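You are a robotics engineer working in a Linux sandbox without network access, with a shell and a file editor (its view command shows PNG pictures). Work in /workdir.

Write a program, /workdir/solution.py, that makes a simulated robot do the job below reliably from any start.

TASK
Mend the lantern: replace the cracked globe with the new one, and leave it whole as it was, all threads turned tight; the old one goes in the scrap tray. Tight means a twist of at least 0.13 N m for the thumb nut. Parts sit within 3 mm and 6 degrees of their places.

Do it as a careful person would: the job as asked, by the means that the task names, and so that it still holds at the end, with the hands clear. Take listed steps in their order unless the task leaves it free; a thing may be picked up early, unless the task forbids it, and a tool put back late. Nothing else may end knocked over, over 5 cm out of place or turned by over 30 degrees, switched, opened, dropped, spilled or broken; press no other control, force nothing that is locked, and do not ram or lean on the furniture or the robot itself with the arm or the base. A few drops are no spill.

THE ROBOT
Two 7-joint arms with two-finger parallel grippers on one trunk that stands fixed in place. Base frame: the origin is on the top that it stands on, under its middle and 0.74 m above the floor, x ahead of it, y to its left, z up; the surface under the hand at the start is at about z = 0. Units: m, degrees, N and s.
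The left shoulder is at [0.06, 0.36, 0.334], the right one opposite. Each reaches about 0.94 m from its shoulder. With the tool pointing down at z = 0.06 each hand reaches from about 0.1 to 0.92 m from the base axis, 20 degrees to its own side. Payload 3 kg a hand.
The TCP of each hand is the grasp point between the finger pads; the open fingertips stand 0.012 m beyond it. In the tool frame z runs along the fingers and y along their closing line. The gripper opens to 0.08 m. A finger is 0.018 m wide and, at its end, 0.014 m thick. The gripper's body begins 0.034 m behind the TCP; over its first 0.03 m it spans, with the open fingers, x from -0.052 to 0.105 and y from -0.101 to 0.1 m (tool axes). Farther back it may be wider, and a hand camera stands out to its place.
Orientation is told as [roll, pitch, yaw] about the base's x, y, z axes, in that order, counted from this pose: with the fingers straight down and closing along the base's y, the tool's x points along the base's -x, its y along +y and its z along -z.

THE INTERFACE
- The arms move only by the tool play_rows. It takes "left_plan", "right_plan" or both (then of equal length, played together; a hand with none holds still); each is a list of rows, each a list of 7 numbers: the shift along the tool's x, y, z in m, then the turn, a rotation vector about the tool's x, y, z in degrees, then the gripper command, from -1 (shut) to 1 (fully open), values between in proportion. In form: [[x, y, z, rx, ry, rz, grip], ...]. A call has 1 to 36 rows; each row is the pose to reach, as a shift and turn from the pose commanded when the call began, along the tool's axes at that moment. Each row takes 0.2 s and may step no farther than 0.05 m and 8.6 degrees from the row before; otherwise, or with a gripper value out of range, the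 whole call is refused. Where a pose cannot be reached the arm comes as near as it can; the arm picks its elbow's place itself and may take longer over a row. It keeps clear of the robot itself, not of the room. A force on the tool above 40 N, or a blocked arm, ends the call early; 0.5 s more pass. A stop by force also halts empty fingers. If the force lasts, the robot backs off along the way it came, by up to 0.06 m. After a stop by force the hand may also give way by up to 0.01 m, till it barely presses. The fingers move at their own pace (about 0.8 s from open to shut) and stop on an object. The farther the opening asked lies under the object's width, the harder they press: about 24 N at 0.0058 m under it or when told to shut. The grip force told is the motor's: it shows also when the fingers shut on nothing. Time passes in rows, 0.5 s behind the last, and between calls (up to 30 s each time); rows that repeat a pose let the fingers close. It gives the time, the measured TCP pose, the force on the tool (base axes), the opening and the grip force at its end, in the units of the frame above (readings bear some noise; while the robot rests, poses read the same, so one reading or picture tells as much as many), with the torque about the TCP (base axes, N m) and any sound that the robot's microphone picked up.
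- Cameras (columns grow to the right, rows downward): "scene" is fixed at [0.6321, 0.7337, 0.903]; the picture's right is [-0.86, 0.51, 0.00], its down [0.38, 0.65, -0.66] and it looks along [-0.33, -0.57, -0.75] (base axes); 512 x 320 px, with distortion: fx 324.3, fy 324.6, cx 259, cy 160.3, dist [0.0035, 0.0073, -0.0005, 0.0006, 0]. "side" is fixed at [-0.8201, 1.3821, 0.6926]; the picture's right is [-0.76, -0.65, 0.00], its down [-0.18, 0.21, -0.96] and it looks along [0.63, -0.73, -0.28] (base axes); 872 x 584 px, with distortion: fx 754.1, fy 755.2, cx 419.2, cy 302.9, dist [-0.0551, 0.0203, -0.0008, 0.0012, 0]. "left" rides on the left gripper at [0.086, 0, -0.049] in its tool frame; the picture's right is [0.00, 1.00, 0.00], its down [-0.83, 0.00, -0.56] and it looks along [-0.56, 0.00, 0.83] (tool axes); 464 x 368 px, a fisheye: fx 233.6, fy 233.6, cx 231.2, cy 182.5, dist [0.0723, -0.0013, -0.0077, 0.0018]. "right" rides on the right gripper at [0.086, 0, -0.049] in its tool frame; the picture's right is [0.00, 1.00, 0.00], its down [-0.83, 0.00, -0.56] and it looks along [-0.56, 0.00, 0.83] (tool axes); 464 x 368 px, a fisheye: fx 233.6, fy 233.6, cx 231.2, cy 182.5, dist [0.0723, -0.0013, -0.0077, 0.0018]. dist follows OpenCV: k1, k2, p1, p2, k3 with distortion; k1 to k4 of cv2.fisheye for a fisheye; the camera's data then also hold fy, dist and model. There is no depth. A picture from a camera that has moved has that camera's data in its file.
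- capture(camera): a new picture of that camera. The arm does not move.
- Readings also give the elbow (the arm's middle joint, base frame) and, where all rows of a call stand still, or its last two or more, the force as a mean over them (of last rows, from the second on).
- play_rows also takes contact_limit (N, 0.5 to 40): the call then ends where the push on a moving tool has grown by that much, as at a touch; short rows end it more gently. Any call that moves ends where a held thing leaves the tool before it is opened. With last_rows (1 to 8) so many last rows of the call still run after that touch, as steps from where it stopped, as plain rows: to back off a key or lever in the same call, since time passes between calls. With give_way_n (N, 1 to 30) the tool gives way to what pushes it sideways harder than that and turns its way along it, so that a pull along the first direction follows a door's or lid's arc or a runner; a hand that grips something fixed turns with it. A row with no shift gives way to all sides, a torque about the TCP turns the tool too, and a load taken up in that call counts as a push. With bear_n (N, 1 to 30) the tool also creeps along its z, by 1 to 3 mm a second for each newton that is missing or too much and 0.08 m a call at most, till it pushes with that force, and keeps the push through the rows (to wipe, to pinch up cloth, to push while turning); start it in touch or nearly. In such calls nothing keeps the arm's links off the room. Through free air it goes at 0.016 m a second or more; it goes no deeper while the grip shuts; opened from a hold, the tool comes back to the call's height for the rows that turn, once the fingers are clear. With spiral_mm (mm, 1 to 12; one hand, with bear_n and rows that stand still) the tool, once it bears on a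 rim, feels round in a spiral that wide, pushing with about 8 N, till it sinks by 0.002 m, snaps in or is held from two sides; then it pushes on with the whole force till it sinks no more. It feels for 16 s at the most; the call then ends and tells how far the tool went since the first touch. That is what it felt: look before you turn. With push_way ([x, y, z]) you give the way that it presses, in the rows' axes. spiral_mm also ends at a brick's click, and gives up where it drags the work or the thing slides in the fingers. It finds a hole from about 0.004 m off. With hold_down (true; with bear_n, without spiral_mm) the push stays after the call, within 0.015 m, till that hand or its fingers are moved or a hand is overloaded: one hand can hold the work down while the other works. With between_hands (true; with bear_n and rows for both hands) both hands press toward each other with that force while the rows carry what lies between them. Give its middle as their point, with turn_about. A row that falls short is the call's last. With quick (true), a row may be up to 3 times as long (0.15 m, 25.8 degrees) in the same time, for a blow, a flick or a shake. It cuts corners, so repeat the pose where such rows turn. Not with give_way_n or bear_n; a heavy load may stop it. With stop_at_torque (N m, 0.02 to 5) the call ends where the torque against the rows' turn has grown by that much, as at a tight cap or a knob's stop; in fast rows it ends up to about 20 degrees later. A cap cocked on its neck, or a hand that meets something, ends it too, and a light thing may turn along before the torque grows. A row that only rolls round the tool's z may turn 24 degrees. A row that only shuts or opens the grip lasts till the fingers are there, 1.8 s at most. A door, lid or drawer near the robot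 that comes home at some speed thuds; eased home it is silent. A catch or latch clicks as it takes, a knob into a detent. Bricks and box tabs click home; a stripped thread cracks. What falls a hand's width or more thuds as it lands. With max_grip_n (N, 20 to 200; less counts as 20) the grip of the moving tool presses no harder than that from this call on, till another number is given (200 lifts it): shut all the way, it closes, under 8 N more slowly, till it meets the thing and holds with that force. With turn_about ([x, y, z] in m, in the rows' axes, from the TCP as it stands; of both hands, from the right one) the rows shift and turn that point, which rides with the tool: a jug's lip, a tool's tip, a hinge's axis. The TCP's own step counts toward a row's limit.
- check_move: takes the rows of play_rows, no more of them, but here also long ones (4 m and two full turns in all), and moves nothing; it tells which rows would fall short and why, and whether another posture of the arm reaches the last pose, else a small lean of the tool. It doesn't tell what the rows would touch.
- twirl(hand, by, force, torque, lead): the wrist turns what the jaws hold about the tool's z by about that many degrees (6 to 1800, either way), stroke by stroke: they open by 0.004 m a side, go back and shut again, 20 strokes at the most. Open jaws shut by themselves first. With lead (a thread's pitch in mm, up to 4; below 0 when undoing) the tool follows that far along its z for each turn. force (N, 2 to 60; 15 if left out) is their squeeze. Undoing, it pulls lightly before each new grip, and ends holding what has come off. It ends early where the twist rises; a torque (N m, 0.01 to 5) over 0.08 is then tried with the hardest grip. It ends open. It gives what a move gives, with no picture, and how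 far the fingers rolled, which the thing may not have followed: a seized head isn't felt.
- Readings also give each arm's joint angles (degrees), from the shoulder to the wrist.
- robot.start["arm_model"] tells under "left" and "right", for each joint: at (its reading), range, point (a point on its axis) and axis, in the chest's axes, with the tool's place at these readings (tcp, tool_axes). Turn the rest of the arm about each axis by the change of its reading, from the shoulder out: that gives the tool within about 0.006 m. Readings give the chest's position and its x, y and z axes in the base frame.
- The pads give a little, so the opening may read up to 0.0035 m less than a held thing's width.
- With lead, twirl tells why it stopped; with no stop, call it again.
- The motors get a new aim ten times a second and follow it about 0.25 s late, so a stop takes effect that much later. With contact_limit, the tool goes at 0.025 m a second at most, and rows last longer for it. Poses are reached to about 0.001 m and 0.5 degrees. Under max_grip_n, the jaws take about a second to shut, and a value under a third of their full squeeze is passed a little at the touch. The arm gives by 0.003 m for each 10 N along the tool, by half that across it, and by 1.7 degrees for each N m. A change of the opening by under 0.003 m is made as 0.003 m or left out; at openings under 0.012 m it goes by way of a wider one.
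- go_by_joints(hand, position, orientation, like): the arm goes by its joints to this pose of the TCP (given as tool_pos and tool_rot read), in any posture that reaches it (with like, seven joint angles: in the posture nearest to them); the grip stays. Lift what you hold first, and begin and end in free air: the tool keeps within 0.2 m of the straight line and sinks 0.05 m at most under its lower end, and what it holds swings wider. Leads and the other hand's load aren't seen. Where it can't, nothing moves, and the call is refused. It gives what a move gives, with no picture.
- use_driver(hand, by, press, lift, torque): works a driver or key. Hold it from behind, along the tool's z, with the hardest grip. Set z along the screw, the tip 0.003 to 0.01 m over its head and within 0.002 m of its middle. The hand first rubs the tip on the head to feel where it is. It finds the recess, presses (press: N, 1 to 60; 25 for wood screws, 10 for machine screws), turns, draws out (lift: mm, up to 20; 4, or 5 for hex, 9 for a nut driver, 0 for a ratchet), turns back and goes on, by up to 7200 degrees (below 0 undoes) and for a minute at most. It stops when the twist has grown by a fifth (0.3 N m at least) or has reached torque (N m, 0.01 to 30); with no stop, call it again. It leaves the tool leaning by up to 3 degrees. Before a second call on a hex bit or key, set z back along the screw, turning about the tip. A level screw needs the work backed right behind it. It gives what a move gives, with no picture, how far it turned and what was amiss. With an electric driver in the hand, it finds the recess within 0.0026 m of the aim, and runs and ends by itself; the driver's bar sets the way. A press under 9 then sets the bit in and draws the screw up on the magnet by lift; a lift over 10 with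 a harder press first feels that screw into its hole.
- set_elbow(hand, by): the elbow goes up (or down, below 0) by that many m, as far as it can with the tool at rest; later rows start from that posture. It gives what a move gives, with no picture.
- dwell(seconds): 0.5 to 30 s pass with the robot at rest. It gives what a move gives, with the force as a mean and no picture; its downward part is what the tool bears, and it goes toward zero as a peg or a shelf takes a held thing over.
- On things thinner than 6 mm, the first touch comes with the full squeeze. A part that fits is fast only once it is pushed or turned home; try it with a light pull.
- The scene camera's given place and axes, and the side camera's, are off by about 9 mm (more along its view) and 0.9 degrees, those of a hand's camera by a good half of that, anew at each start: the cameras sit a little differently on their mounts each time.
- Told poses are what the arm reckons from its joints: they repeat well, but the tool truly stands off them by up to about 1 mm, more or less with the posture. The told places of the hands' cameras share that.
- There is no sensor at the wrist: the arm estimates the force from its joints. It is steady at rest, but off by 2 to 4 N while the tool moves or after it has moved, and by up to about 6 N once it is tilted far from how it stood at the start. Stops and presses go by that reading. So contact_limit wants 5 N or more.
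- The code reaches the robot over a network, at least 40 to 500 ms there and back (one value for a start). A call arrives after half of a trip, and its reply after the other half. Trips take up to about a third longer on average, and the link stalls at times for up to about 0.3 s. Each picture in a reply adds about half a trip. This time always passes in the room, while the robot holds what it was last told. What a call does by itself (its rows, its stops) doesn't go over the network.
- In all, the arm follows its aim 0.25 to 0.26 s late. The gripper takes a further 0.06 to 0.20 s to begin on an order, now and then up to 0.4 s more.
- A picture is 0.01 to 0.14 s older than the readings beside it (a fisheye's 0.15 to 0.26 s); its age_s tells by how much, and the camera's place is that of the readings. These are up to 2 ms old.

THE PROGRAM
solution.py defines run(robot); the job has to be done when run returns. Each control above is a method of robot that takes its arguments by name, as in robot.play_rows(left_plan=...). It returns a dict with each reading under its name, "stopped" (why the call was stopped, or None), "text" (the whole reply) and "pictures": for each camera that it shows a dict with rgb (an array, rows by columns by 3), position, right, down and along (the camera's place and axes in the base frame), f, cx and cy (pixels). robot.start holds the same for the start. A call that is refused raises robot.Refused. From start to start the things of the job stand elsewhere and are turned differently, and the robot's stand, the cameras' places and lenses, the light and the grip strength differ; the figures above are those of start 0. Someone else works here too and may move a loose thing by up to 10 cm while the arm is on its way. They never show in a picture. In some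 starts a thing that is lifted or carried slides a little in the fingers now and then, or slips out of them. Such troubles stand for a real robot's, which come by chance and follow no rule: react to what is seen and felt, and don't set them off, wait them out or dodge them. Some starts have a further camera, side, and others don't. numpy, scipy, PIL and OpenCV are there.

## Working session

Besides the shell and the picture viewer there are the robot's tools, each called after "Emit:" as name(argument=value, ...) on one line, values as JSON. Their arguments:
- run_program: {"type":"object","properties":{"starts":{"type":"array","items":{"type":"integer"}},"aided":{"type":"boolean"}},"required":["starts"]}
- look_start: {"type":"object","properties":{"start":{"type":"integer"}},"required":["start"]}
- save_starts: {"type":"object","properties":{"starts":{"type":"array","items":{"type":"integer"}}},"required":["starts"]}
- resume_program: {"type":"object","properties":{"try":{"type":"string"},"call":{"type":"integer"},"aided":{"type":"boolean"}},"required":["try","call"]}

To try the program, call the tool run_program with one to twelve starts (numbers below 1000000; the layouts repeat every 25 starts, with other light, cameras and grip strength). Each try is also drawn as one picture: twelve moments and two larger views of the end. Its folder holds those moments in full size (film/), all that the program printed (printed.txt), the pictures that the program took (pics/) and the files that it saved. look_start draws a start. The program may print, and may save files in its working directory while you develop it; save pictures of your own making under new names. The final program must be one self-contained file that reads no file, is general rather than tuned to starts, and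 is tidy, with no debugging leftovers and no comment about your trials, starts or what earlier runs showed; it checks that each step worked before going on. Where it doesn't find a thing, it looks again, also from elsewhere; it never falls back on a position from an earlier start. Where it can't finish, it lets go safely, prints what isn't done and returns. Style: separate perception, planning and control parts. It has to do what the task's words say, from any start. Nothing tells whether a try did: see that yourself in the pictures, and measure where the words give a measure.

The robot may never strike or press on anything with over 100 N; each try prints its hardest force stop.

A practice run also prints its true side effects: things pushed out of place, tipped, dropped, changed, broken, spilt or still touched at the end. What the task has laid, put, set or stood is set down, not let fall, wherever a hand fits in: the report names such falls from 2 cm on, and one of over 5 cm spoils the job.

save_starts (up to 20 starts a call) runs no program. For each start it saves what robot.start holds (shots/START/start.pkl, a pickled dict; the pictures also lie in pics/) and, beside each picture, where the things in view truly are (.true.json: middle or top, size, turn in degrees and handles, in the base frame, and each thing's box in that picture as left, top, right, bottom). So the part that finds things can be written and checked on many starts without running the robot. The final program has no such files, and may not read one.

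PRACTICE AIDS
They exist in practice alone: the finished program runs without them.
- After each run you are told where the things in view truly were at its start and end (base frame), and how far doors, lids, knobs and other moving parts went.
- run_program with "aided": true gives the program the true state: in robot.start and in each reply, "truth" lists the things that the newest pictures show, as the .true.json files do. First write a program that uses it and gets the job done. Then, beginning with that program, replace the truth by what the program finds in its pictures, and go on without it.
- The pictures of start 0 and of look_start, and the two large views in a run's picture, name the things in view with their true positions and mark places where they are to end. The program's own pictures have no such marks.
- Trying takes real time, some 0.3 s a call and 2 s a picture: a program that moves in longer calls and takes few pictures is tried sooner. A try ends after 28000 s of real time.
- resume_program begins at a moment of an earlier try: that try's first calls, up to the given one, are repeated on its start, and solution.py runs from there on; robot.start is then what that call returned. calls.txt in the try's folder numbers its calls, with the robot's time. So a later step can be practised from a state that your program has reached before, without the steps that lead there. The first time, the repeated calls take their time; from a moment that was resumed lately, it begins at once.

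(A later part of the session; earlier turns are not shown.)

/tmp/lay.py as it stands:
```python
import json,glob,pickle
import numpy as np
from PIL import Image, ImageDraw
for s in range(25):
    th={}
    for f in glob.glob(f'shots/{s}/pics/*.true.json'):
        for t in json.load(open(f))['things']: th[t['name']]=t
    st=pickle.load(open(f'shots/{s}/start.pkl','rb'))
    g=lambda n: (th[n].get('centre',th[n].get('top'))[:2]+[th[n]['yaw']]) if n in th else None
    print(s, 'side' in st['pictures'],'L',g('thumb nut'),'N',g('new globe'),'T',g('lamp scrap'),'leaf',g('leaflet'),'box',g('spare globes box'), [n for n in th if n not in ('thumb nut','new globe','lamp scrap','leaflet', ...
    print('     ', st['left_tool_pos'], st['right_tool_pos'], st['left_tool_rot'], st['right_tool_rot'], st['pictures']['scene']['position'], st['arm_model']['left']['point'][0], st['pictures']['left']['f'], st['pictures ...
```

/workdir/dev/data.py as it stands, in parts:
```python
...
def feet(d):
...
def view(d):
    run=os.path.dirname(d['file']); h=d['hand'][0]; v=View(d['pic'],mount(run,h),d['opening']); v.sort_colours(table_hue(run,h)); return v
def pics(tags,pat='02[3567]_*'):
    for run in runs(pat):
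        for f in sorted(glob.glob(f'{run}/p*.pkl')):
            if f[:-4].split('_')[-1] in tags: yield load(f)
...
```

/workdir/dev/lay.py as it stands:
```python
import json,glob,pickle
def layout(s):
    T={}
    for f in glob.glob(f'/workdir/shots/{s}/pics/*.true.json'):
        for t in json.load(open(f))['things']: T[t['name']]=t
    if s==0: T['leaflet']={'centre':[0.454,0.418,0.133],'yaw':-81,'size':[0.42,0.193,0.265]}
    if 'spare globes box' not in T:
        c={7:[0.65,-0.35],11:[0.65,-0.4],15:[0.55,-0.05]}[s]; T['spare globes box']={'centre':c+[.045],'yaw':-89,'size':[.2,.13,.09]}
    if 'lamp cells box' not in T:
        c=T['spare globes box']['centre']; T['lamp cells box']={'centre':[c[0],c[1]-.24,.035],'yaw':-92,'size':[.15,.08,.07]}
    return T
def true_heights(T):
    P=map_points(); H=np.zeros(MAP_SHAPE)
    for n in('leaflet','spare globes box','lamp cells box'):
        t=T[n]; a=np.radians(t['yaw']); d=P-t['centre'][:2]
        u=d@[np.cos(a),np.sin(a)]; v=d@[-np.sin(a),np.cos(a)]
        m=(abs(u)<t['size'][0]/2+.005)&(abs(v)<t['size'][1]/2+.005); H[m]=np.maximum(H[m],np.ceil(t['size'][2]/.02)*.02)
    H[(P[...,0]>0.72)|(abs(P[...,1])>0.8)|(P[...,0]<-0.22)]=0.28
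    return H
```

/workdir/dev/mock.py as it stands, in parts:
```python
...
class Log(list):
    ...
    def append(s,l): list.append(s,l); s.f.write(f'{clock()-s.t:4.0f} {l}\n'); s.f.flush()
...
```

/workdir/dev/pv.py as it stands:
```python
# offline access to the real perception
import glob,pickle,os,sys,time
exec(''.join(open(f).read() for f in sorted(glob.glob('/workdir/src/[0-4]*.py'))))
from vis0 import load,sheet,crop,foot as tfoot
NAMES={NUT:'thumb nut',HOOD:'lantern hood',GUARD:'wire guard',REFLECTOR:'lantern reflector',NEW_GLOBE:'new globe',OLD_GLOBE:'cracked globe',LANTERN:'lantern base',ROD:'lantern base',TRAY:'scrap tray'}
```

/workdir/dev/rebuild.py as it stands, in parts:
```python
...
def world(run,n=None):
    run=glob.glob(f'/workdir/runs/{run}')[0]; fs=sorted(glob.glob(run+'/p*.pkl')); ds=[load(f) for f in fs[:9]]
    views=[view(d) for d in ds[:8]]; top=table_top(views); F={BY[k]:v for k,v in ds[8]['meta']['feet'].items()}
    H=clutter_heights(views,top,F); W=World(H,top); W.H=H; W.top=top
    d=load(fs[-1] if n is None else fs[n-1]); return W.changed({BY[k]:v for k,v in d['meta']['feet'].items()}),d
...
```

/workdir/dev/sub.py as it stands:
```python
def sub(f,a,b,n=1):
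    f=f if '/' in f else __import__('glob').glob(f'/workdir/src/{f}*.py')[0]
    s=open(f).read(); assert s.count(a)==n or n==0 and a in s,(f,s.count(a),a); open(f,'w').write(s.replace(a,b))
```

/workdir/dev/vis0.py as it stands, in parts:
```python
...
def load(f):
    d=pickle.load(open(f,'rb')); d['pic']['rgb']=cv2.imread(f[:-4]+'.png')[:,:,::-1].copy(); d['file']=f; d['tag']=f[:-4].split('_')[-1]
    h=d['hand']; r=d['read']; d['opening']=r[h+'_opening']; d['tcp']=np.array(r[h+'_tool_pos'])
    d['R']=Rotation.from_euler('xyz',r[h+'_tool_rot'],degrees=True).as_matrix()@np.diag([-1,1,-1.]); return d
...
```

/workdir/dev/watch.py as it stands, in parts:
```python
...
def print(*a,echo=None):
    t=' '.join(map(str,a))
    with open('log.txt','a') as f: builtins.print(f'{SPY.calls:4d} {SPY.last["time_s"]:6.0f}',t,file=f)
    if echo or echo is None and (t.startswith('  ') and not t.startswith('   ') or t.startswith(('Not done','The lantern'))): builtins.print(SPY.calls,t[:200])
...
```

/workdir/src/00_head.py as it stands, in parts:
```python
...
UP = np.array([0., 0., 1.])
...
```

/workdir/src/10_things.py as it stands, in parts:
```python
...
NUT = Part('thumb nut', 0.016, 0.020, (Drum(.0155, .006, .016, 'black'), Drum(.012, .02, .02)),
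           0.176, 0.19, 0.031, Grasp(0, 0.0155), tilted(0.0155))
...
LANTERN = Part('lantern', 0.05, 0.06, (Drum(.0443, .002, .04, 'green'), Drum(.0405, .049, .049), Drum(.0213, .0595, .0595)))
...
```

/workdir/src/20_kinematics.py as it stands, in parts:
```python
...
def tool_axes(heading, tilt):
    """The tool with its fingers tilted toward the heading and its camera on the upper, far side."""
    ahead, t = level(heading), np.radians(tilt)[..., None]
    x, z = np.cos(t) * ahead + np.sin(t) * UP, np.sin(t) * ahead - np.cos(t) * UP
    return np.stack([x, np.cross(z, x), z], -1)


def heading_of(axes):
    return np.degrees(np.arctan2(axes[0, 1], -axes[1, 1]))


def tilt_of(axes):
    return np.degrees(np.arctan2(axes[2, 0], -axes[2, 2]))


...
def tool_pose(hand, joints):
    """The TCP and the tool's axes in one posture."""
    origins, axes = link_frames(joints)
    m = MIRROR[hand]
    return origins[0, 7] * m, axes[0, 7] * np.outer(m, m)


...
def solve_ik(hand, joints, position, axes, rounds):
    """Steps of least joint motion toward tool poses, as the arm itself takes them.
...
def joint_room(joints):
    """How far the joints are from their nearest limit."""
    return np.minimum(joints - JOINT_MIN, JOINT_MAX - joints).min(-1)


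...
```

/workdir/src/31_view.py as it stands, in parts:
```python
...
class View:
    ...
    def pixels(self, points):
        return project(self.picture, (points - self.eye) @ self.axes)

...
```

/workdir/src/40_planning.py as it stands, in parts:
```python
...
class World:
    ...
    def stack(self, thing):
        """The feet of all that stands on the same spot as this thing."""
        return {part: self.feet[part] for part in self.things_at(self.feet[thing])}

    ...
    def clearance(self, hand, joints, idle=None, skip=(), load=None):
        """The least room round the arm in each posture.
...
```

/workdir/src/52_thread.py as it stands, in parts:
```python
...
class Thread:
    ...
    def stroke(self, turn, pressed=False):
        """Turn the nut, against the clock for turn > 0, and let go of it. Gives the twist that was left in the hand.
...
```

```bash
cd /workdir; cat dev/mock.py; cat dev/sub.py; cat dev/drop.py; cat dev/sum.sh
```

```text
# kinematic mock of the robot with a true-state Sight; python3 mock.py seed noise starts...
import glob,sys,json,pickle,traceback,builtins
exec(''.join(open(f).read() for f in sorted(glob.glob('/workdir/src/*.py'))))
exec(open('lay.py').read().split('def true_heights')[0])
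MAPS=pickle.load(open('maps.pkl','rb'))
import types; clock=time.time; time=types.SimpleNamespace(sleep=lambda s:0)
def true_map(T):
    P=map_points(); H=np.zeros(MAP_SHAPE)
    for n in('leaflet','spare globes box','lamp cells box'):
        t=T[n]; a=np.radians(t['yaw']); d=P[...,:2]-t['centre'][:2]; u=d@[np.cos(a),np.sin(a)]; v=d@[-np.sin(a),np.cos(a)]
        m=(abs(u)<t['size'][0]/2+.005)&(abs(v)<t['size'][1]/2+.005); h=np.full(MAP_SHAPE,.12)
        if n=='leaflet': h=np.clip((v+.11)*3,0.04,.28)
        H[m]=np.maximum(H[m],np.ceil(h[m]/.02)*.02)
    top=(P[...,0]<.7)&(P[...,0]>-.12)&(P[...,1]<.7)&(P[...,1]>min(-.45,T.get('scrap tray',T.get('lamp scrap')).get('centre',T.get('lamp scrap',{}).get('top'))[1]-.17)); H[~top]=np.maximum(H[~top],.06); return H,top
class Mock:
    class Refused(Exception): pass
    def __init__(s,n,rng,noise):
        s.T=T=layout(n); s.rng=rng; s.noise=noise; s.map=MAPS.get(n) or true_map(T); st=pickle.load(open(f'/workdir/shots/{n}/start.pkl','rb'))
        s.q={h:np.array(st[h+'_joint angles']) for h in HANDS}; s.op={h:.08 for h in HANDS}; s.cmd={h:tool_pose(h,s.q[h]) for h in HANDS}
        L=np.r_[T['thumb nut']['centre'][:2],0]; s.feet={p:L+p.seat*UP for p in WHOLE}; s.feet[NEW_GLOBE]=np.r_[T['new globe']['centre'][:2],0]
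        t=T.get('scrap tray'); s.feet[TRAY]=np.r_[(t['centre'] if t else T['lamp scrap']['top'])[:2],0]
        s.held={}; s.undone=-25; s.tz=0; s.t=0; s.start=s.reply(); s.moved=s.slipped=False; s.calls=0
    def reply(s,stop=None):
        r={'stopped':stop,'text':''}
        for h in HANDS:
            p,A=tool_pose(h,s.q[h]); r.update({h+'_tool_pos':p,h+'_tool_rot':Rotation.from_matrix(A@FINGERS_DOWN).as_euler('xyz',degrees=True),h+'_joint angles':s.q[h].copy(),h+'_contact_force':[0,0,0],h+'_torque':[0,0,s.tz],h+'_opening':s.op[h]})
        return r
    def capture(s,camera): return {'pictures':{camera:{'hand':camera}}}
    def go_by_joints(s,hand,position,orientation,like): s.q[hand]=np.array(like); s.cmd[hand]=tool_pose(hand,s.q[hand]); s.t+=2; return s.reply()
    def floor(s,p,f):
        near=lambda q:q not in s.held and np.hypot(*(f-s.feet[q])[:2])<.004
        if near(LANTERN): return p.seat+(p is NUT)*LEAD*np.clip(s.undone,0,THREAD)
        if p is REFLECTOR and near(OLD_GLOBE): return .063
        return TRAY_FLOOR*(np.hypot(*(f-s.feet[TRAY])[:2])<.04)
    def play_rows(s,left_plan=None,right_plan=None,contact_limit=None,**k):
        h='left' if left_plan else 'right'; o,A=s.cmd[h]; s.t+=.6; last=np.zeros(7); assert 0<len(left_plan or right_plan)<37
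        for r in np.array(left_plan or right_plan):
            s.t+=.2; p=o+A@r[:3]; B=A@Rotation.from_rotvec(r[3:6],degrees=True).as_matrix(); B0=s.cmd[h][1]
            d=Rotation.from_matrix(B0.T@B).as_rotvec(degrees=True); assert np.linalg.norm(p-s.cmd[h][0])<.0501 and (np.linalg.norm(d)<8.6 or abs(d[2])<24 and np.linalg.norm(d[:2])<.01 and np.linalg.norm(p-s.cmd[h][0])<1e-5),(r,d)
            want=(r[6]+1)*.04; stop=None
            if s.held and want>.01:
                q=next(iter(s.held)); dz=s.floor(q,s.feet[q])-s.feet[q][2]
                if dz<-.003: print('   [drop]',q.name,dz)
                for x in s.held: s.feet[x]=s.feet[x]+dz*UP
                s.held={}; s.tz=0
            if not s.held:
                s.op[h]=want
                for q,f in s.feet.items():
                    if want<.01 and q.fit and np.hypot(*(p-f)[:2])<.006 and any(abs(p[2]-f[2]-g.height)<.002 for g in (q.fit,)+q.loose) and not(q is OLD_GLOBE and np.hypot(*(s.feet[GUARD]-f)[:2])<.01):
                        s.held={x:s.feet[x]-p for x in [q]+[REFLECTOR]*bool(q is OLD_GLOBE and np.hypot(*(s.feet[REFLECTOR]-f)[:2])<.01)}; s.op[h]=q.width; s.z0=f[2]; break
            if s.held:
                q=next(iter(s.held)); f=p+s.held[q]; fl=s.floor(q,f)
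                if q is NUT and fl>.1 and f[2]<.185: s.undone=min(THREAD,s.undone-d[2]); s.tz=.012*min(max(-s.undone,0),20)*np.sign(d[2]) if abs(d[2])>.1 else s.tz
                if f[2]<fl-1e-4 and contact_limit: p=p+(fl-f[2])*UP; stop='touch'
                for x,e in s.held.items(): s.feet[x]=p+e
                if s.noise and not s.slipped and f[2]>s.z0+.03 and s.rng.random()<.01:
                    s.slipped=True; print('   [slip]',q.name)
                    for x,e in s.held.items(): s.feet[x]=p+e+(fl-f[2])*UP
                    s.held={}; s.op[h]=0; stop='the held thing left the tool'
            j,miss,_=solve_ik(h,s.q[h][None],p[None],B[None],6); s.q[h]=j[0]; s.cmd[h]=(p,B)
            if miss[0]>.003: print('   [short]',miss)
            if stop: return s.reply(stop)
        return s.reply()
class Log(list):
    def __init__(s,f): s.f=open(f,'w'); s.t=clock()
    def append(s,l): list.append(s,l); s.f.write(f'{clock()-s.t:4.0f} {l}\n'); s.f.flush()
class Dummy:
    def without(s,p): return s
def patch(M):
    global table_top,clutter_heights,Sight,covered
    covered=lambda v,a:np.array(list(M.feet.values()))*LEVEL
    table_top=lambda v:M.map[1]; clutter_heights=lambda v,t,f:M.map[0]
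    class S:
        def __init__(s,p): pass
        def view(s,h,p,o=0): return Dummy()
        def search(s,v,st,a,o): p=next(iter(st)); return (M.feet[p]-st[p])*LEVEL
        def find(s,v,st,sh,o=(),g=0):
            p=min(st,key=lambda p:st[p][2])
            if M.noise and not M.moved and not M.held and M.rng.random()<(.002 if NUT in st and LANTERN in st else .06):
                W=World(*M.map).changed(M.feet); here=W.things_at(M.feet[p]); big=max(here,key=lambda p:p.radius)
                for _ in range(50):
                    d=M.rng.uniform(.04,.1)*level(M.rng.uniform(0,360)); f=M.feet[p]+d
                    if W.distance(f[None]*LEVEL+.03*UP)[0]>big.radius+.01 and all(np.hypot(*(f-g)[:2])>big.radius+q.radius+.02 for q,g in W.others(here)):
                        for q in here: M.feet[q]=M.feet[q]+d
                        M.moved=True; print('   [moved]',p.name,f.round(2)); break
            d=(M.feet[p]-st[p])*LEVEL; return d if abs(d).max()<.13 else None
        def shows(s,v,st,p): return np.linalg.norm(M.feet[p]-st[p])<.005
        def find_fallen(s,v,p,pl,le,g): return [(1,np.r_[M.feet[p],0,0])] if len(pl) and np.linalg.norm(pl-M.feet[p],axis=1).min()<.01 else []
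        def raised(s,v,st): return M.undone<THREAD
        def hold(s,v,st): p=next(iter(st)); return M.feet[p]-st[p],0.
    Sight=S
if __name__=='__main__':
    seed,noise=int(sys.argv[1]),int(sys.argv[2])
    for n in map(int,sys.argv[3:]):
        log=Log(f'/workdir/pics/mock_{seed}_{n}.txt'); print=lambda *a:log.append(' '.join(map(str,a))); M=Mock(n,np.random.default_rng(seed*100+n),noise); patch(M); t=clock()
        job=Job(M); job.handler.random=np.random.default_rng(seed); mp=Handler.take
        def take(part,plan): log.append(f'   {plan.hand} tilt {plan.grasp.tilt} hd {plan.heading} goal {plan.goal.round(2)} merit {plan.merit:.1f}'); mp(job.handler,part,plan)
        def carry(way): log.append(f'   merit high {way["high"]} turn {way["turn"]} effort {way["effort"]:.1f}'); Handler.carry(job.handler,way)
        job.handler.carry=carry
        def check_way(arm,point,turn=0.,**check):
            try: Handler.check_way(job.handler,arm,point,turn,**check)
            except Trouble:
                q=arm.joints[None]; W=job.handler.world
                for sh in np.linspace(0,1,5):
                    q,miss,fr=solve_ik(arm.hand,q,(arm.aim[0]+sh*(point-arm.aim[0]))[None],tool_axes(np.array([arm.heading+sh*turn]),np.array([arm.tilt])),2)
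                    b=arm_balls(arm.hand,q)[0][0]; d=(W.distance(b)-BALL_RADIUS)[4:]
                    log.append(f'   merit why {q.round()} miss {miss.round(4)} free {fr.round(4)} jr {joint_room(q).round()} room {W.clearance(arm.hand,q,**check).round(4)} field {d.min():.3f}@{d.argmin()+4} nothings {W.clearance(arm.hand,q,skip=list(W.feet)).round(4)}')
                log.append(f'   merit by {[x.name for x in traceback.extract_stack()][-5:]} {job.handler.attempt and job.handler.attempt[1].entry.round()}')
                raise
        job.handler.check_way=check_way
        job.handler.take=take
        try: job.run()
        except Exception: log.append('  CRASH '+traceback.format_exc()[-900:])
        builtins.print(n,f'cpu {clock()-t:.0f} t {M.t:.0f} nut {M.undone:.0f} spots {len(job.spots or ())} takes {sum(" tilt " in l for l in log)} high {sum("high True" in l for l in log)}',log[-1][:40],[l.strip() for l in log if l.startswith('  ') and 'merit' not in l][:7],flush=True)
def sub(f,a,b,n=1):
    f=f if '/' in f else __import__('glob').glob(f'/workdir/src/{f}*.py')[0]
    s=open(f).read(); assert s.count(a)==n or n==0 and a in s,(f,s.count(a),a); open(f,'w').write(s.replace(a,b))
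# experiment: open the fingers on purpose during carries, note how the parts come to rest
def drop_carry(H,way,rng):
    load,stops=H.load,way['stops']; arm=load.arm
    if LANTERN in H.world.things_at(load.foot()):
        arm.feel(arm.aim[0]+.014*UP,.005,12); arm.move(stops[1,:3]); stops=stops[2:]
    poses=arm.path(stops,.04); L=H.world.feet[LANTERN]
    ok=[i for i,(p,a) in enumerate(poses) if p[2]-load.grasp.height>.12 and np.hypot(*(p-L)[:2])>.01]
    k=ok[rng.integers(len(ok))] if ok else len(poses)-1
    origin,axes=arm.aim; some=poses[:k+1]+[poses[k]]*3
    rows=[[*(axes.T@(p-origin)),*Rotation.from_matrix(axes.T@t).as_rotvec(degrees=True),-1 if i<k else 1] for i,(p,t) in enumerate(some)]
    arm.grip=1.; arm.call('play_rows',some[-1],**{arm.hand+'_plan':np.round(rows,6).tolist()})
    p=poses[k][0]; stack=list(load.stack); H.load=None; H.attempt=None; arm.withdraw(); SPY.dwell(seconds=2)
    for part in stack:
        place=p*LEVEL
        for _ in range(3):
            SPY.capture(camera='scene') if False else None
            H.look_down(place)
            if NAMES[part.name] not in SPY.seen: SPY.note(SPY.r.capture(camera='scene')); SPY.calls+=1
            t=SPY.truth[NAMES[part.name]]; c=np.array(t['centre'])
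            if np.hypot(*(c-place)[:2])<.02: break
            place=c*LEVEL
            if c[2]<-.05: break
        print('  DROP',part.name,'from r',round(np.hypot(*(p-L)[:2]),2),'z',round(p[2]-load.grasp.height,2),'-> tilt',t['tilt'],'z',c[2],'r',round(np.hypot(*(c-L)[:2]),2),'went',round(np.hypot(*(c-p)[:2]),2),SPY.file,'' if NAMES[part.name] in SPY.seen else 'UNSEEN')
        if c[2]<-.05: continue
        H.world.feet[part]=c-part.height/2*UP if t['tilt']<8 else c*LEVEL
        if t['tilt']>=8: H.world.lying[part]=0,t['tilt']
def run(robot):
    global SPY
    SPY=Spy(robot); J=SPY.job=Job(SPY); H=J.handler; rng=np.random.default_rng(int(robot.start['left_tool_pos'][0]*1e4))
    try:
        J.look_over()
        if J.in_the_way: J.make_room()
        J.thread.undo(); H.carry=lambda way:drop_carry(H,way,rng)
        for part in (NUT,HOOD,GUARD,OLD_GLOBE,NEW_GLOBE,REFLECTOR):
            for n in range(4):
                if part not in H.world.feet or part in H.world.lying or n>=2 and not J.on_lantern(part): break
                try:
                    if J.on_lantern(part): J.park(part,[part.fit])
                    elif part is REFLECTOR: H.move_part(part,part.loose,[H.world.feet[LANTERN]+.2*UP]) if H.world.feet[part][2]<.02 else J.fit(part)
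                    else: H.move_part(part,[part.fit],[J.seat(part)])
                except Trouble as t: print('  ',part.name,t,echo=True); H.recover(); H.missing=[]
        H.finish()
    except Exception: print('CRASH',traceback.format_exc()[-900:],echo=True)
#!/bin/bash
# sum.sh logfile [from to] -> significant lines
awk -v a=${2:-0} -v b=${3:-99999} '$1>=a && $1<=b' $1 | grep -v "changed by as much\|stroke -\?[0-9]\|_stroke \|spots {" | { [ -z "$ALL" ] && grep -v " find p.* q \| carry high\|sink gap -\?[01]\.\| tilt .* hd " || cat; } | sed 's/np.float64//g; s/; the commanded pose.*//; s/  */ /g; s/play_rows stopped in //' | cut -c1-${W:-170}
```

```bash
cd /workdir; cat runs/035_start10/printed.txt | cut -c1-250 | head; tail -4 runs/035_start10/calls.txt | cut -c1-200; cat dev/rebuild.py | head -40; for s in 0 4 10 11 13 14; do head -c 700 runs/035_start$s/printed.txt | head -2; done; grep -h "stroke 20" runs/035_start13/log.txt | cut -c1-120
```

```text
207 CRASH ", line 1548, in leave
    self.glide(arm, look_point(self.world.feet[part], arm.heading, grasp), skip=there)
    ~~~~~~~~~~^^^^^^^^^^^^^^^^^^^^^^^^^^^^^^^^^^^^^^^^^^^^^^^^^^^^^^^^^^^^^^^^^^^^^^
204 305.1 s play_rows
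205 306.7 s play_rows
206 308.1 s play_rows
207 309.5 s play_rows
# rebuild the program's world from a run's pictures: world(run, picture number)
from data import *
exec(open('/workdir/src/50_control.py').read())
BY={p.name:p for p in NAMES}
def world(run,n=None):
    run=glob.glob(f'/workdir/runs/{run}')[0]; fs=sorted(glob.glob(run+'/p*.pkl')); ds=[load(f) for f in fs[:9]]
    views=[view(d) for d in ds[:8]]; top=table_top(views); F={BY[k]:v for k,v in ds[8]['meta']['feet'].items()}
    H=clutter_heights(views,top,F); W=World(H,top); W.H=H; W.top=top
    d=load(fs[-1] if n is None else fs[n-1]); return W.changed({BY[k]:v for k,v in d['meta']['feet'].items()}),d
def draw(W,f='/workdir/pics/m.png',extra=()):
    im=cv2.applyColorMap(np.uint8(W.H/.28*255),cv2.COLORMAP_VIRIDIS); im[~W.top]//=2; im[trunk_distance(map_points())<=0]=200
    im=cv2.resize(im,None,fx=5,fy=5,interpolation=0); px=lambda p:tuple(int(x) for x in ((p[:2]-MAP_CORNER)/MAP_CELL*5+2)[::-1])
    for p,g in W.feet.items(): cv2.circle(im,px(g),int(p.radius*500),(255,255,255),1)
    for g in extra: cv2.circle(im,px(g),2,(0,0,255),-1)
    im=im[::-1,::-1]; f and cv2.imwrite(f,im); return im
214     tight -54 from base -124.0 nut -59.0 rel 65.0 z 0.186 to base -125.0 nut -139.0 rel 346.0 z 0.186
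214   FINAL (-14.0, -125.0) -54
201     tight -47 from base -48.0 nut 24.0 rel 72.0 z 0.186 to base -51.0 nut -65.0 rel 346.0 z 0.186
201   FINAL (-14.0, -51.0) -47
207 CRASH ", line 1548, in leave
    self.glide(arm, look_point(self.world.feet[part], arm.heading, grasp), skip=there)
202     tight -58 from base -55.0 nut 18.0 rel 73.0 z 0.186 to base -60.0 nut -89.0 rel 331.0 z 0.186
202   FINAL (-29.0, -60.0) -58
220     tight -81 from base -125.0 nut -59.0 rel 66.0 z 0.186 to base -131.0 nut -169.0 rel 322.0 z 0.186
220   FINAL (-38.0, -131.0) -81
227     tight -71 from base -73.0 nut -19.0 rel 54.0 z 0.186 to base -87.0 nut -108.0 rel 339.0 z 0.186
227   FINAL (-21.0, -87.0) -71
 108    186       stroke 20 undone 20 twist 0.24 before: base -125.0 nut -119.0 rel 6.0 z 0.186
 116    196       stroke 20 undone 40 twist 0.0 before: base -125.0 nut -99.0 rel 26.0 z 0.186
 124    207       stroke 20 undone 60 twist 0.04 before: base -125.0 nut -79.0 rel 46.0 z 0.186
 132    217       stroke 20 undone 80 twist 0.07 before: base -125.0 nut -59.0 rel 66.0 z 0.186
 238    357       stroke 20 undone 20 twist 0.21 before: base -123.0 nut -160.0 rel 323.0 z 0.186
 246    367       stroke 20 undone 40 twist 0.14 before: base -113.0 nut -141.0 rel 332.0 z 0.186
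 254    376       stroke 20 undone 60 twist 0.15 before: base -107.0 nut -121.0 rel 346.0 z 0.186
 262    385       stroke 20 undone 80 twist 0.07 before: base -102.0 nut -101.0 rel 1.0 z 0.186
 271    398       stroke 20 undone 100 twist -0.02 before: base -101.0 nut -81.0 rel 20.0 z 0.186
 339    487       stroke 20 undone 20 twist 0.09 before: base -99.0 nut -110.0 rel 349.0 z 0.186
 347    497       stroke 20 undone 40 twist 0.07 before: base -93.0 nut -90.0 rel 3.0 z 0.186
 355    507       stroke 20 undone 60 twist 0.01 before: base -94.0 nut -50.0 rel 44.0 z 0.186
 363    517       stroke 20 undone 80 twist 0.0 before: base -94.0 nut -31.0 rel 63.0 z 0.186
 372    529       stroke 20 undone 100 twist 0.01 before: base -93.0 nut -10.0 rel 83.0 z 0.186
```

```bash
cd /workdir/dev; cat > /tmp/a.py <<'E'
from rebuild import *
W,d=world('035_start10')
r=d['read']; h=d['hand']; q=np.array(r[h+'_joint angles'])[None]; print(h,q,joint_room(q), W.feet[LANTERN])
p,A=tool_pose(h,q[0]); hd=heading_of(A); print(p,hd,tilt_of(A))
there=W.stack(NUT)
for turn in (0,-8,20,40,60,80,-30,-60):
  qq=q.copy()
  for sh in np.linspace(0,1,5): qq,miss,fr=solve_ik(h,qq,p[None],tool_axes(np.array([hd+turn*sh]),np.array([0.])),2)
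  out=[]
  for z in (0,.03,.06):
    qq,miss,fr=solve_ik(h,qq,(p+z*UP)[None],tool_axes(np.array([hd+turn]),np.array([0.])),2)
    out.append((miss.round(4)[0],fr.round(4)[0],joint_room(qq).round()[0],W.clearance(h,qq,skip=there).round(4)[0]))
  print(turn,np.array(out).tolist())
E
cp /tmp/a.py a_.py; python3 a_.py; grep -n "tilt .* hd" ../runs/035_start10/log.txt | cut -c1-150
```

```text
right [[-39.3  -2.6 114.8 140.7   3.3  38.1 -99.3]] [33.3] [0.18155628 0.10237446 0.        ]
[0.18227761 0.10345994 0.19087794] -7.769214069806288 0.34041877276225035
0 [[0.0, 0.0208, 33.0, 0.0748], [0.0001, 0.023, 35.0, 0.0804], [0.0002, 0.032, 36.0, 0.0809]]
-8 [[0.0, 0.0204, 33.0, 0.0748], [0.0001, 0.0226, 35.0, 0.0866], [0.0002, 0.0319, 37.0, 0.0858]]
20 [[0.0, 0.0217, 33.0, 0.0749], [0.0001, 0.024, 35.0, 0.0743], [0.0001, 0.0325, 36.0, 0.0761]]
40 [[0.0, 0.0226, 33.0, 0.075], [0.0001, 0.025, 35.0, 0.083], [0.0001, 0.033, 36.0, 0.0829]]
60 [[0.0, 0.0234, 33.0, 0.075], [0.0001, 0.0259, 35.0, 0.0854], [0.0001, 0.0336, 36.0, 0.0954]]
80 [[0.0, 0.0242, 30.0, 0.075], [0.0001, 0.0268, 35.0, 0.0851], [0.0001, 0.0341, 36.0, 0.0874]]
-30 [[0.0, 0.0193, 33.0, 0.0747], [0.0001, 0.0215, 35.0, 0.0872], [0.0003, 0.0315, 37.0, 0.0982]]
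-60 [[0.0, 0.0175, 33.0, 0.0741], [0.0003, 0.0201, 35.0, 0.0885], [0.0005, 0.0312, 37.0, 0.0996]]
5:  39     61      right tilt 0 hd 255.0 goal False merit 7.6
19: 137    218      right tilt 0 hd 270.0 goal False merit 7.6
```

```bash
cd /workdir/dev; cat >> a_.py <<'E'
print('---')
qq=q.copy()
for sh in np.linspace(0,1,9): qq,miss,fr=solve_ik(h,qq,p[None],tool_axes(np.array([hd-82*sh]),np.array([0.])),2)
print(qq.round(),miss,fr)
for z in (.03,.06):
    qq,miss,fr=solve_ik(h,qq,(p+z*UP)[None],tool_axes(np.array([hd-82]),np.array([0.])),2); print(qq.round(),miss,fr,W.clearance(h,qq,skip=there))
for n in (16,17,20,23): print(world('035_start10',n)[1]['read']['right_joint angles'])
E
python3 a_.py | sed -n '/---/,$p'; tail -c 600 ../runs/035_start10/calls.txt | head -3; ls ../runs/035_start10/film
```

```text
---
[[-33.  -4. 108. 141.   6.  38. -19.]] [6.02719366e-07] [0.01594832]
[[-30.   9. 105. 139. -13.  44.  -5.]] [0.00108837] [0.01962427] [0.09026967]
[[-35.  15. 111. 137. -19.  50.  -1.]] [0.00054892] [0.03112191] [0.10062988]
[-54.3, 9.3, 129.8, 138.3, -9.7, 47.9, -7.9]
[-50.8, -1.0, 126.1, 141.2, 1.1, 38.0, -15.8]
[-44.0, -1.2, 119.4, 141.2, 1.7, 37.9, 37.9]
[-40.6, -2.8, 116.3, 141.1, 3.7, 37.8, -107.5]
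s play_rows
181 275.9 s play_rows
182 276.5 s capture
00_0s.png
01_18s.png
02_35s.png
03_53s.png
04_101s.png
05_120s.png
06_141s.png
07_167s.png
08_196s.png
09_231s.png
10_271s.png
11_310s.png
```

```bash
cd /workdir/dev; python3 - <<'E'
from sub import sub
sub('40',"""                                   ways['tilt'] + ways['pitch'] / steps, 2, **check)""","""                                   ways['tilt'] + ways['pitch'] / steps, 2 if len(self) > 1 else 4, **check)""")
sub('52',"""        self.tight = False
        while self.undone < 80:
            self.stroke(20, pressed=True)
""","""        self.tight, twists = False, []
        while len(twists) < 4 or (len(twists) < 12 and max(twists[-2:]) > 0.1):
            twists.append(self.stroke(20, pressed=True))
""")
E
cd ..; grep -H "slipped out\|left the tool" runs/02[7-9]_*/log.txt runs/03[02]_*/log.txt | cut -c1-150 | sed 's/runs.//; s/.log.txt//; s/play_rows stopped in//' | grep "slipped"; grep -h "DROP" runs/033_*/printed.txt /dev/null | head -0; for s in 0 2 3 4 5 6 9 10 11 12 13 14; do grep "DROP" runs/033_start$s/log.txt | awk -v s=$s '{ $2=""; print s, $0}' | grep -v "tilt 0 \|tilt 0.0 " | sed 's/DROP//; s/from r.*-> //; s/  */ /g' ; done | cut -c1-90
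```

```text
028_start14: 777   1299   the new globe has slipped out of the fingers
028_start7: 418    630   the guard has slipped out of the fingers
0 234 hood tilt 180 z 0.018 r 0.16 went 0.22 p035_r_seek
0 250 guard tilt 105 z 0.035 r 0.31 went 0.25 p038_r_seek
0 292 reflector tilt 180 z 0.011 r 0.17 went 0.15 p050_r_seek
2 247 hood tilt 172 z 0.022 r 0.3 went 0.24 p038_r_seek
3 278 thumb nut tilt 180 z 0.01 r 0.28 went 0.05 p047_r_seek
3 300 hood tilt 32 z 0.04 r 0.17 went 0.14 p050_r_seek
4 212 thumb nut tilt 180 z 0.01 r 0.12 went 0.04 p033_l_seek
4 262 guard tilt 105 z 0.035 r 0.16 went 0.11 p039_l_seek
4 286 cracked globe tilt 90 z 0.032 r 0.18 went 0.09 p043_r_seek
4 294 reflector tilt 180 z 0.011 r 0.28 went 0.24 p045_r_seek
4 326 new globe tilt 90 z 0.028 r 0.45 went 0.42 p051_r_seek
5 344 thumb nut tilt 180 z 0.01 r 0.18 went 0.07 p052_r_seek
5 405 cracked globe tilt 90 z 0.028 r 0.24 went 0.12 p062_l_seek
5 430 new globe tilt 90 z 0.028 r 0.14 went 0.17 p070_l_seek
6 243 thumb nut tilt 52 z 0.016 r 0.12 went 0.08 p039_r_seek
6 307 guard tilt 105 z 0.035 r 0.31 went 0.23 p049_r_seek
6 324 reflector tilt 8 z 0.076 r 0.39 went 0.02 p053_r_seek
6 362 new globe tilt 90 z 0.028 r 0.25 went 0.21 p062_l_seek
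9 205 thumb nut tilt 180 z 0.01 r 0.13 went 0.05 p032_r_seek
10 249 hood tilt 180 z 0.018 r 0.26 went 0.18 p038_r_seek
10 275 guard tilt 105 z 0.035 r 0.11 went 0.05 p041_l_seek
10 292 cracked globe tilt 90 z 0.028 r 0.28 went 0.16 p045_l_seek
10 297 reflector tilt 180 z 0.011 r 0.5 went 0.38 p047_l_seek
11 227 thumb nut tilt 180 z 0.01 r 0.15 went 0.03 p037_l_seek
12 195 thumb nut tilt 180 z 0.01 r 0.36 went 0.3 p032_r_seek
12 231 hood tilt 177 z 0.019 r 0.23 went 0.17 p039_r_seek
13 232 thumb nut tilt 180 z 0.01 r 0.13 went 0.07 p037_r_seek
13 250 hood tilt 133 z 0.026 r 0.36 went 0.26 p040_r_seek
13 268 guard tilt 14 z 0.125 r 0.01 went 0.03 p043_l_seek
14 220 thumb nut tilt 176 z 0.011 r 0.28 went 0.27 p036_r_seek
```

```bash
cd /workdir; grep -l "left the tool" runs/02[5-9]_*/log.txt runs/03[02]_*/log.txt | while read f; do n=$(grep -n -m1 "left the tool" $f | cut -d: -f1); echo $f $(head -$n $f | grep -E "^ *[0-9]+ +[0-9]+ [a-z]" | tail -1 | cut -c1-60) "|" $(sed -n ${n}p $f | cut -c18-90); done; cat dev/m2.py | head -30; cat dev/ov2.py; cat dev/data.py
```

```text
runs/027_start11/log.txt | play_rows stopped in row 4 (left hand): the held thing left the tool; the
runs/027_start12/log.txt | play_rows stopped in row 5 (left hand): the held thing left the tool; the
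runs/028_start10/log.txt 216 358 take off the guard | [stop] play_rows stopped in row 13 (left hand): the held thing left the
runs/028_start11/log.txt 299 555 put on the new globe | [stop] play_rows stopped in row 5 (right hand): the held thing left the
runs/028_start12/log.txt 267 434 put on the new globe | [stop] play_rows stopped in row 9 (right hand): the held thing left the
runs/028_start14/log.txt 225 383 take off the guard | [stop] play_rows stopped in row 5 (left hand): the held thing left the t
runs/028_start7/log.txt 402 594 take off the guard | [stop] play_rows stopped in row 28 (left hand): the held thing left the
runs/032_start5/log.txt 300 476 take off the thumb nut | [stop] play_rows stopped in row 4 (right hand): the held thing left the
import sys,cv2,numpy as np,glob,os
# m2.py cols scale glob[:x0,y0,x1,y1]...
cols=int(sys.argv[1]);k=float(sys.argv[2]);ims=[]
for n in sys.argv[3:]:
    crop=None
    if ':' in n: n,c=n.split(':'); crop=list(map(int,c.split(',')))
    for f in sorted(glob.glob(n if n.endswith('.png') else n+'.png')):
        im=cv2.imread(f)
        if crop: im=im[crop[1]:crop[3],crop[0]:crop[2]]
        im=cv2.resize(im,None,fx=k,fy=k,interpolation=cv2.INTER_CUBIC if k>1 else cv2.INTER_AREA)
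        cv2.putText(im,f.split('/')[-2].replace('start','s')+'/'+os.path.basename(f)[:-4] if '/' in f else f,(3,14),0,0.45,(255,255,0),1); ims.append(im)
H=max(i.shape[0] for i in ims);W=max(i.shape[1] for i in ims)
rows=-(-len(ims)//cols);out=np.zeros((H*rows,W*cols,3),np.uint8)
for i,im in enumerate(ims): out[i//cols*H:i//cols*H+im.shape[0],i%cols*W:i%cols*W+im.shape[1]]=im
cv2.imwrite('/workdir/pics/m.png',out)
from data import *
def overlay(f,stack=None,k=4,R=55,shift=True):
    d=load(glob.glob(f'/workdir/runs/{f}*.pkl')[0]); v=view(d)
    if stack is None:
        aim=v.tcp+.04*v.tool_axes[:,2]; ss=[s for s in stacks(d) if all(f is not None for f in s.values())]
        stack=min(ss,key=lambda s:np.hypot(*(next(iter(s.values()))-aim)[:2]))
        r=climb(lambda m:match([v],stack,m,'fine'),np.zeros(3),[.002,.002,.001],8,80); stack=shifted(stack,r)
    o=Outline(stack,v.eye,SPACING['fine']); r,seen=v.rate(o,o.points[None],o.tangents,'fine'); U=v.pixels(o.points)
    c=np.int32((U.min(0)+U.max(0))/2); im=cv2.copyMakeBorder(d['pic']['rgb'][:,:,::-1],R,R,R,R,0)[c[1]:c[1]+2*R,c[0]:c[0]+2*R]
    im=cv2.resize(im,None,fx=k,fy=k,interpolation=cv2.INTER_CUBIC); im2=im.copy()
    for u,q,col in zip(U,r[0],o.colours):
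        p=tuple(np.int32((u-c+R+.5)*k).tolist()); g=np.clip(q,0,1); colr=(0,int(255*g),int(255*(1-g)))
        cv2.circle(im2,p,2,colr,-1) if not col else cv2.rectangle(im2,(p[0]-2,p[1]-2),(p[0]+2,p[1]+2),colr,1)
    return np.vstack([im,im2])
if __name__=='__main__':
    cv2.imwrite('/workdir/pics/m.png',np.hstack([overlay(f) for f in sys.argv[1:]]))
from pv import *
def runs(pat='02[3567]_*'): return sorted(glob.glob('/workdir/runs/'+pat))
MC=pickle.load(open('mounts2.pkl','rb')) if os.path.exists('mounts2.pkl') else {}
def mount(run,h):
    if (run,h) not in MC:
        ps=[load(f)['pic'] for f in sorted(glob.glob(f'{run}/p*_{h}_survey.pkl'))[:4]]
        MC[run,h]=find_mount(ps) if ps else None; pickle.dump(MC,open('mounts2.pkl','wb'))
    return MC[run,h]
def feet(d):
    o={}
    for p,n in NAMES.items():
        t=d['truth'].get(n)
        if t is None and p is TRAY and 'lamp scrap' in d['truth']: t=dict(centre=d['truth']['lamp scrap']['top'])
        if t is None or t.get('tilt',0)>0: continue
        if p is TRAY: o[p]=np.array(t['centre'][:2]+[0.])
        else: o[p]=tfoot(dict(d,seen={n}),n)
    return o
def stacks(d):
    F=feet(d); out=[]
    for p in F:
        s={q:f for q,f in F.items() if np.hypot(*(f-F[p])[:2])<.02}
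        if next(iter(s)) is p and any(NAMES[q] in d['seen'] for q in s): out.append(s)
    return out
def table_hue(run,h):
    key=(run,h,'t')
    if key not in MC:
        g=np.moveaxis(np.mgrid[.15:.45:.01,-.35:.35:.01,0:1],0,-1).reshape(-1,3); T=[]
        for f in glob.glob(f'{run}/p*_{h}_survey.pkl'):
            d=load(f); v=View(d['pic'],mount(run,h),d['opening']); U=v.pixels(g); T.append(sample(v.hue,U)[sample(v.clear,U)>.99])
        T=np.concatenate(T); t=np.median(T,0)
        for _ in range(5): t=T[np.linalg.norm(T-t,axis=1)<.1].mean(0)
        MC[key]=t; pickle.dump(MC,open('mounts2.pkl','wb'))
    return MC[key]
def view(d):
    run=os.path.dirname(d['file']); h=d['hand'][0]; v=View(d['pic'],mount(run,h),d['opening']); v.sort_colours(table_hue(run,h)); return v
def pics(tags,pat='02[3567]_*'):
    for run in runs(pat):
        for f in sorted(glob.glob(f'{run}/p*.pkl')):
            if f[:-4].split('_')[-1] in tags: yield load(f)
def label(s): return '+'.join(p.name.replace('thumb ','').replace(' globe','')[:4] for p in s if p is not ROD)
```

```bash
cd /workdir/dev; cat pv.py | head -40; cat > z.py <<'E'
# z.py k R run/pNNN:name ... -> crops around the true place of a part
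from data import *
k,R=int(sys.argv[1]),int(sys.argv[2]); ims=[]
for a in sys.argv[3:]:
    f,n=a.split(':'); d=load(glob.glob(f'/workdir/runs/{f}*.pkl')[0]); v=view(d)
    t=next(x for m,x in d['truth'].items() if n in m and 'box' not in m and 'centre' in x); c=np.int32(v.pixels(np.array([t['centre']]))[0])
    im=cv2.copyMakeBorder(d['pic']['rgb'][:,:,::-1],R,R,R,R,0)[c[1]:c[1]+2*R,c[0]:c[0]+2*R]
    im=cv2.resize(im,None,fx=k,fy=k,interpolation=cv2.INTER_CUBIC); cv2.putText(im,f"{f[4:]} {t['tilt']}",(3,14),0,.45,(255,255,0),1); ims.append(im)
C=4; ims+=[0*ims[0]]*(-len(ims)%C); cv2.imwrite('/workdir/pics/m.png',np.vstack([np.hstack(ims[i:i+C]) for i in range(0,len(ims),C)]))
E
python3 z.py 3 50 033_start0/p035:hood 033_start10/p038:hood 033_start13/p040:hood 033_start12/p039:hood 033_start0/p050:reflector 033_start10/p047:reflector 033_start4/p033:nut 033_start5/p052:nut 033_start0/p038:guard 033_start10/p041:guard 033_start5/p062:cracked "033_start5/p070:new globe"
```

```text
# offline access to the real perception
import glob,pickle,os,sys,time
exec(''.join(open(f).read() for f in sorted(glob.glob('/workdir/src/[0-4]*.py'))))
from vis0 import load,sheet,crop,foot as tfoot
NAMES={NUT:'thumb nut',HOOD:'lantern hood',GUARD:'wire guard',REFLECTOR:'lantern reflector',NEW_GLOBE:'new globe',OLD_GLOBE:'cracked globe',LANTERN:'lantern base',ROD:'lantern base',TRAY:'scrap tray'}
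```

View /workdir/pics/m.png

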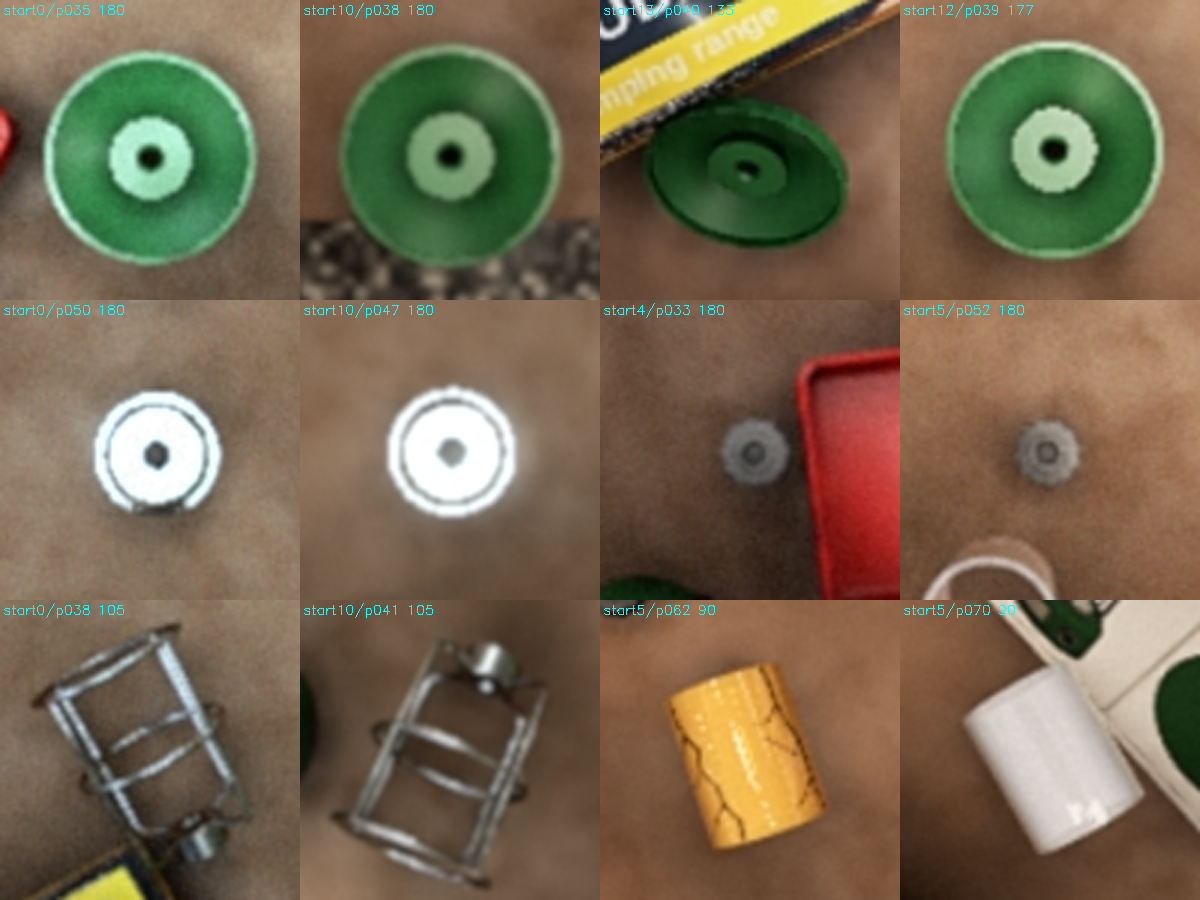

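```bash
cd /workdir/dev; for s in 0 2 3 4 5 6 9 10 11 12 13 14; do grep "DROP" ../runs/033_start$s/log.txt | grep "nut\|reflector\|hood" | awk -v s=$s '{print s, $4, $5, $NF}' | grep -v "UNSEEN" | tr '\n' ';' ; done; echo; python3 - <<'E'
from data import *
# closest views of the nut standing on the table
out=[]
for d in pics(('look','left','seek'),'03[23]_*'):
    t=d['truth'].get('thumb nut')
    if t and 'thumb nut' in d['seen'] and t['centre'][2]<.02:
        e=np.array(d['pic']['position'])-t['centre']; out.append((round(np.linalg.norm(e),3),round(np.degrees(np.arccos(e[2]/np.linalg.norm(e)))),t['tilt'],d['file'][14:-4]))
for o in sorted(o for o in out if o[2]==0)[:4]: print(o)
for o in sorted(o for o in out if o[2]>170)[:8]: print(o)
for o in sorted((o for o in out if o[2]==0),key=lambda o:o[1])[:5]: print(o)
E
```

```text
0 thumb nut p032_r_seek;0 hood from p035_r_seek;0 reflector from p042_r_seek;0 reflector from p050_r_seek;2 thumb nut p031_l_seek;2 thumb nut p035_l_seek;2 hood from p038_r_seek;2 reflector from p050_r_seek;3 thumb nut p042_r_seek;3 thumb nut p047_r_seek;3 hood from p050_r_seek;4 thumb nut p033_l_seek;4 hood from p036_r_seek;4 reflector from p045_r_seek;5 thumb nut p047_r_seek;5 thumb nut p052_r_seek;5 hood from p054_r_seek;5 reflector from p064_l_seek;5 reflector from p075_r_seek;6 thumb nut p034_r_seek;6 thumb nut p039_r_seek;6 hood from p041_r_seek;6 hood from p045_r_seek;6 reflector from p053_r_seek;9 thumb nut p032_r_seek;9 hood from p035_r_seek;10 thumb nut p035_r_seek;10 hood from p038_r_seek;10 reflector from p047_l_seek;11 thumb nut p032_l_seek;11 thumb nut p037_l_seek;11 hood from p040_l_seek;12 thumb nut p032_r_seek;12 hood from p034_r_seek;12 hood from p039_r_seek;13 thumb nut p032_r_seek;13 thumb nut p037_r_seek;13 hood from p040_r_seek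;14 thumb nut p031_r_seek;14 thumb nut p036_r_seek;14 hood from p039_r_seek;
(np.float64(0.12), 18, 0, '032_start18/p083_r_look')
(np.float64(0.133), 10, 0, '032_start12/p032_r_left')
(np.float64(0.133), 10, 0, '032_start12/p064_r_look')
(np.float64(0.14), 36, 0, '032_start18/p045_r_left')
(np.float64(0.225), 28, 180, '033_start5/p068_l_look')
(np.float64(0.251), 58, 180, '033_start12/p037_r_look')
(np.float64(0.256), 13, 180, '033_start13/p049_l_look')
(np.float64(0.258), 14, 180, '033_start13/p047_r_look')
(np.float64(0.282), 8, 180, '033_start4/p034_r_look')
(np.float64(0.283), 10, 180, '033_start13/p038_r_look')
(np.float64(0.285), 29, 180, '033_start5/p060_l_look')
(np.float64(0.29), 16, 180, '033_start11/p038_l_look')
(np.float64(0.33), 0, 0, '033_start0/p032_r_seek')
(np.float64(0.33), 0, 0, '033_start11/p032_l_seek')
(np.float64(0.329), 0, 0, '033_start13/p032_r_seek')
(np.float64(0.33), 0, 0, '033_start5/p047_r_seek')
(np.float64(0.33), 1, 0, '033_start10/p035_r_seek')
```

```bash
cd /workdir/dev; python3 z.py 4 36 032_start18/p083:nut 032_start12/p032:nut 032_start18/p045:nut 033_start13/p032:nut 033_start5/p068:nut 033_start12/p037:nut 033_start13/p049:nut 033_start13/p037:nut 033_start0/p042:reflector 033_start5/p075:reflector 033_start4/p036:hood 033_start5/p054:hood
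```

```text
Traceback (most recent call last):
  File "/workdir/dev/z.py", line 8, in <module>
    im=cv2.resize(im,None,fx=k,fy=k,interpolation=cv2.INTER_CUBIC); cv2.putText(im,f"{f[4:]} {t['tilt']}",(3,14),0,.45,(255,255,0),1); ims.append(im)
cv2.error: OpenCV(4.12.0) /io/opencv/modules/imgproc/src/resize.cpp:4208: error: (-215:Assertion failed) !ssize.empty() in function 'resize'
```

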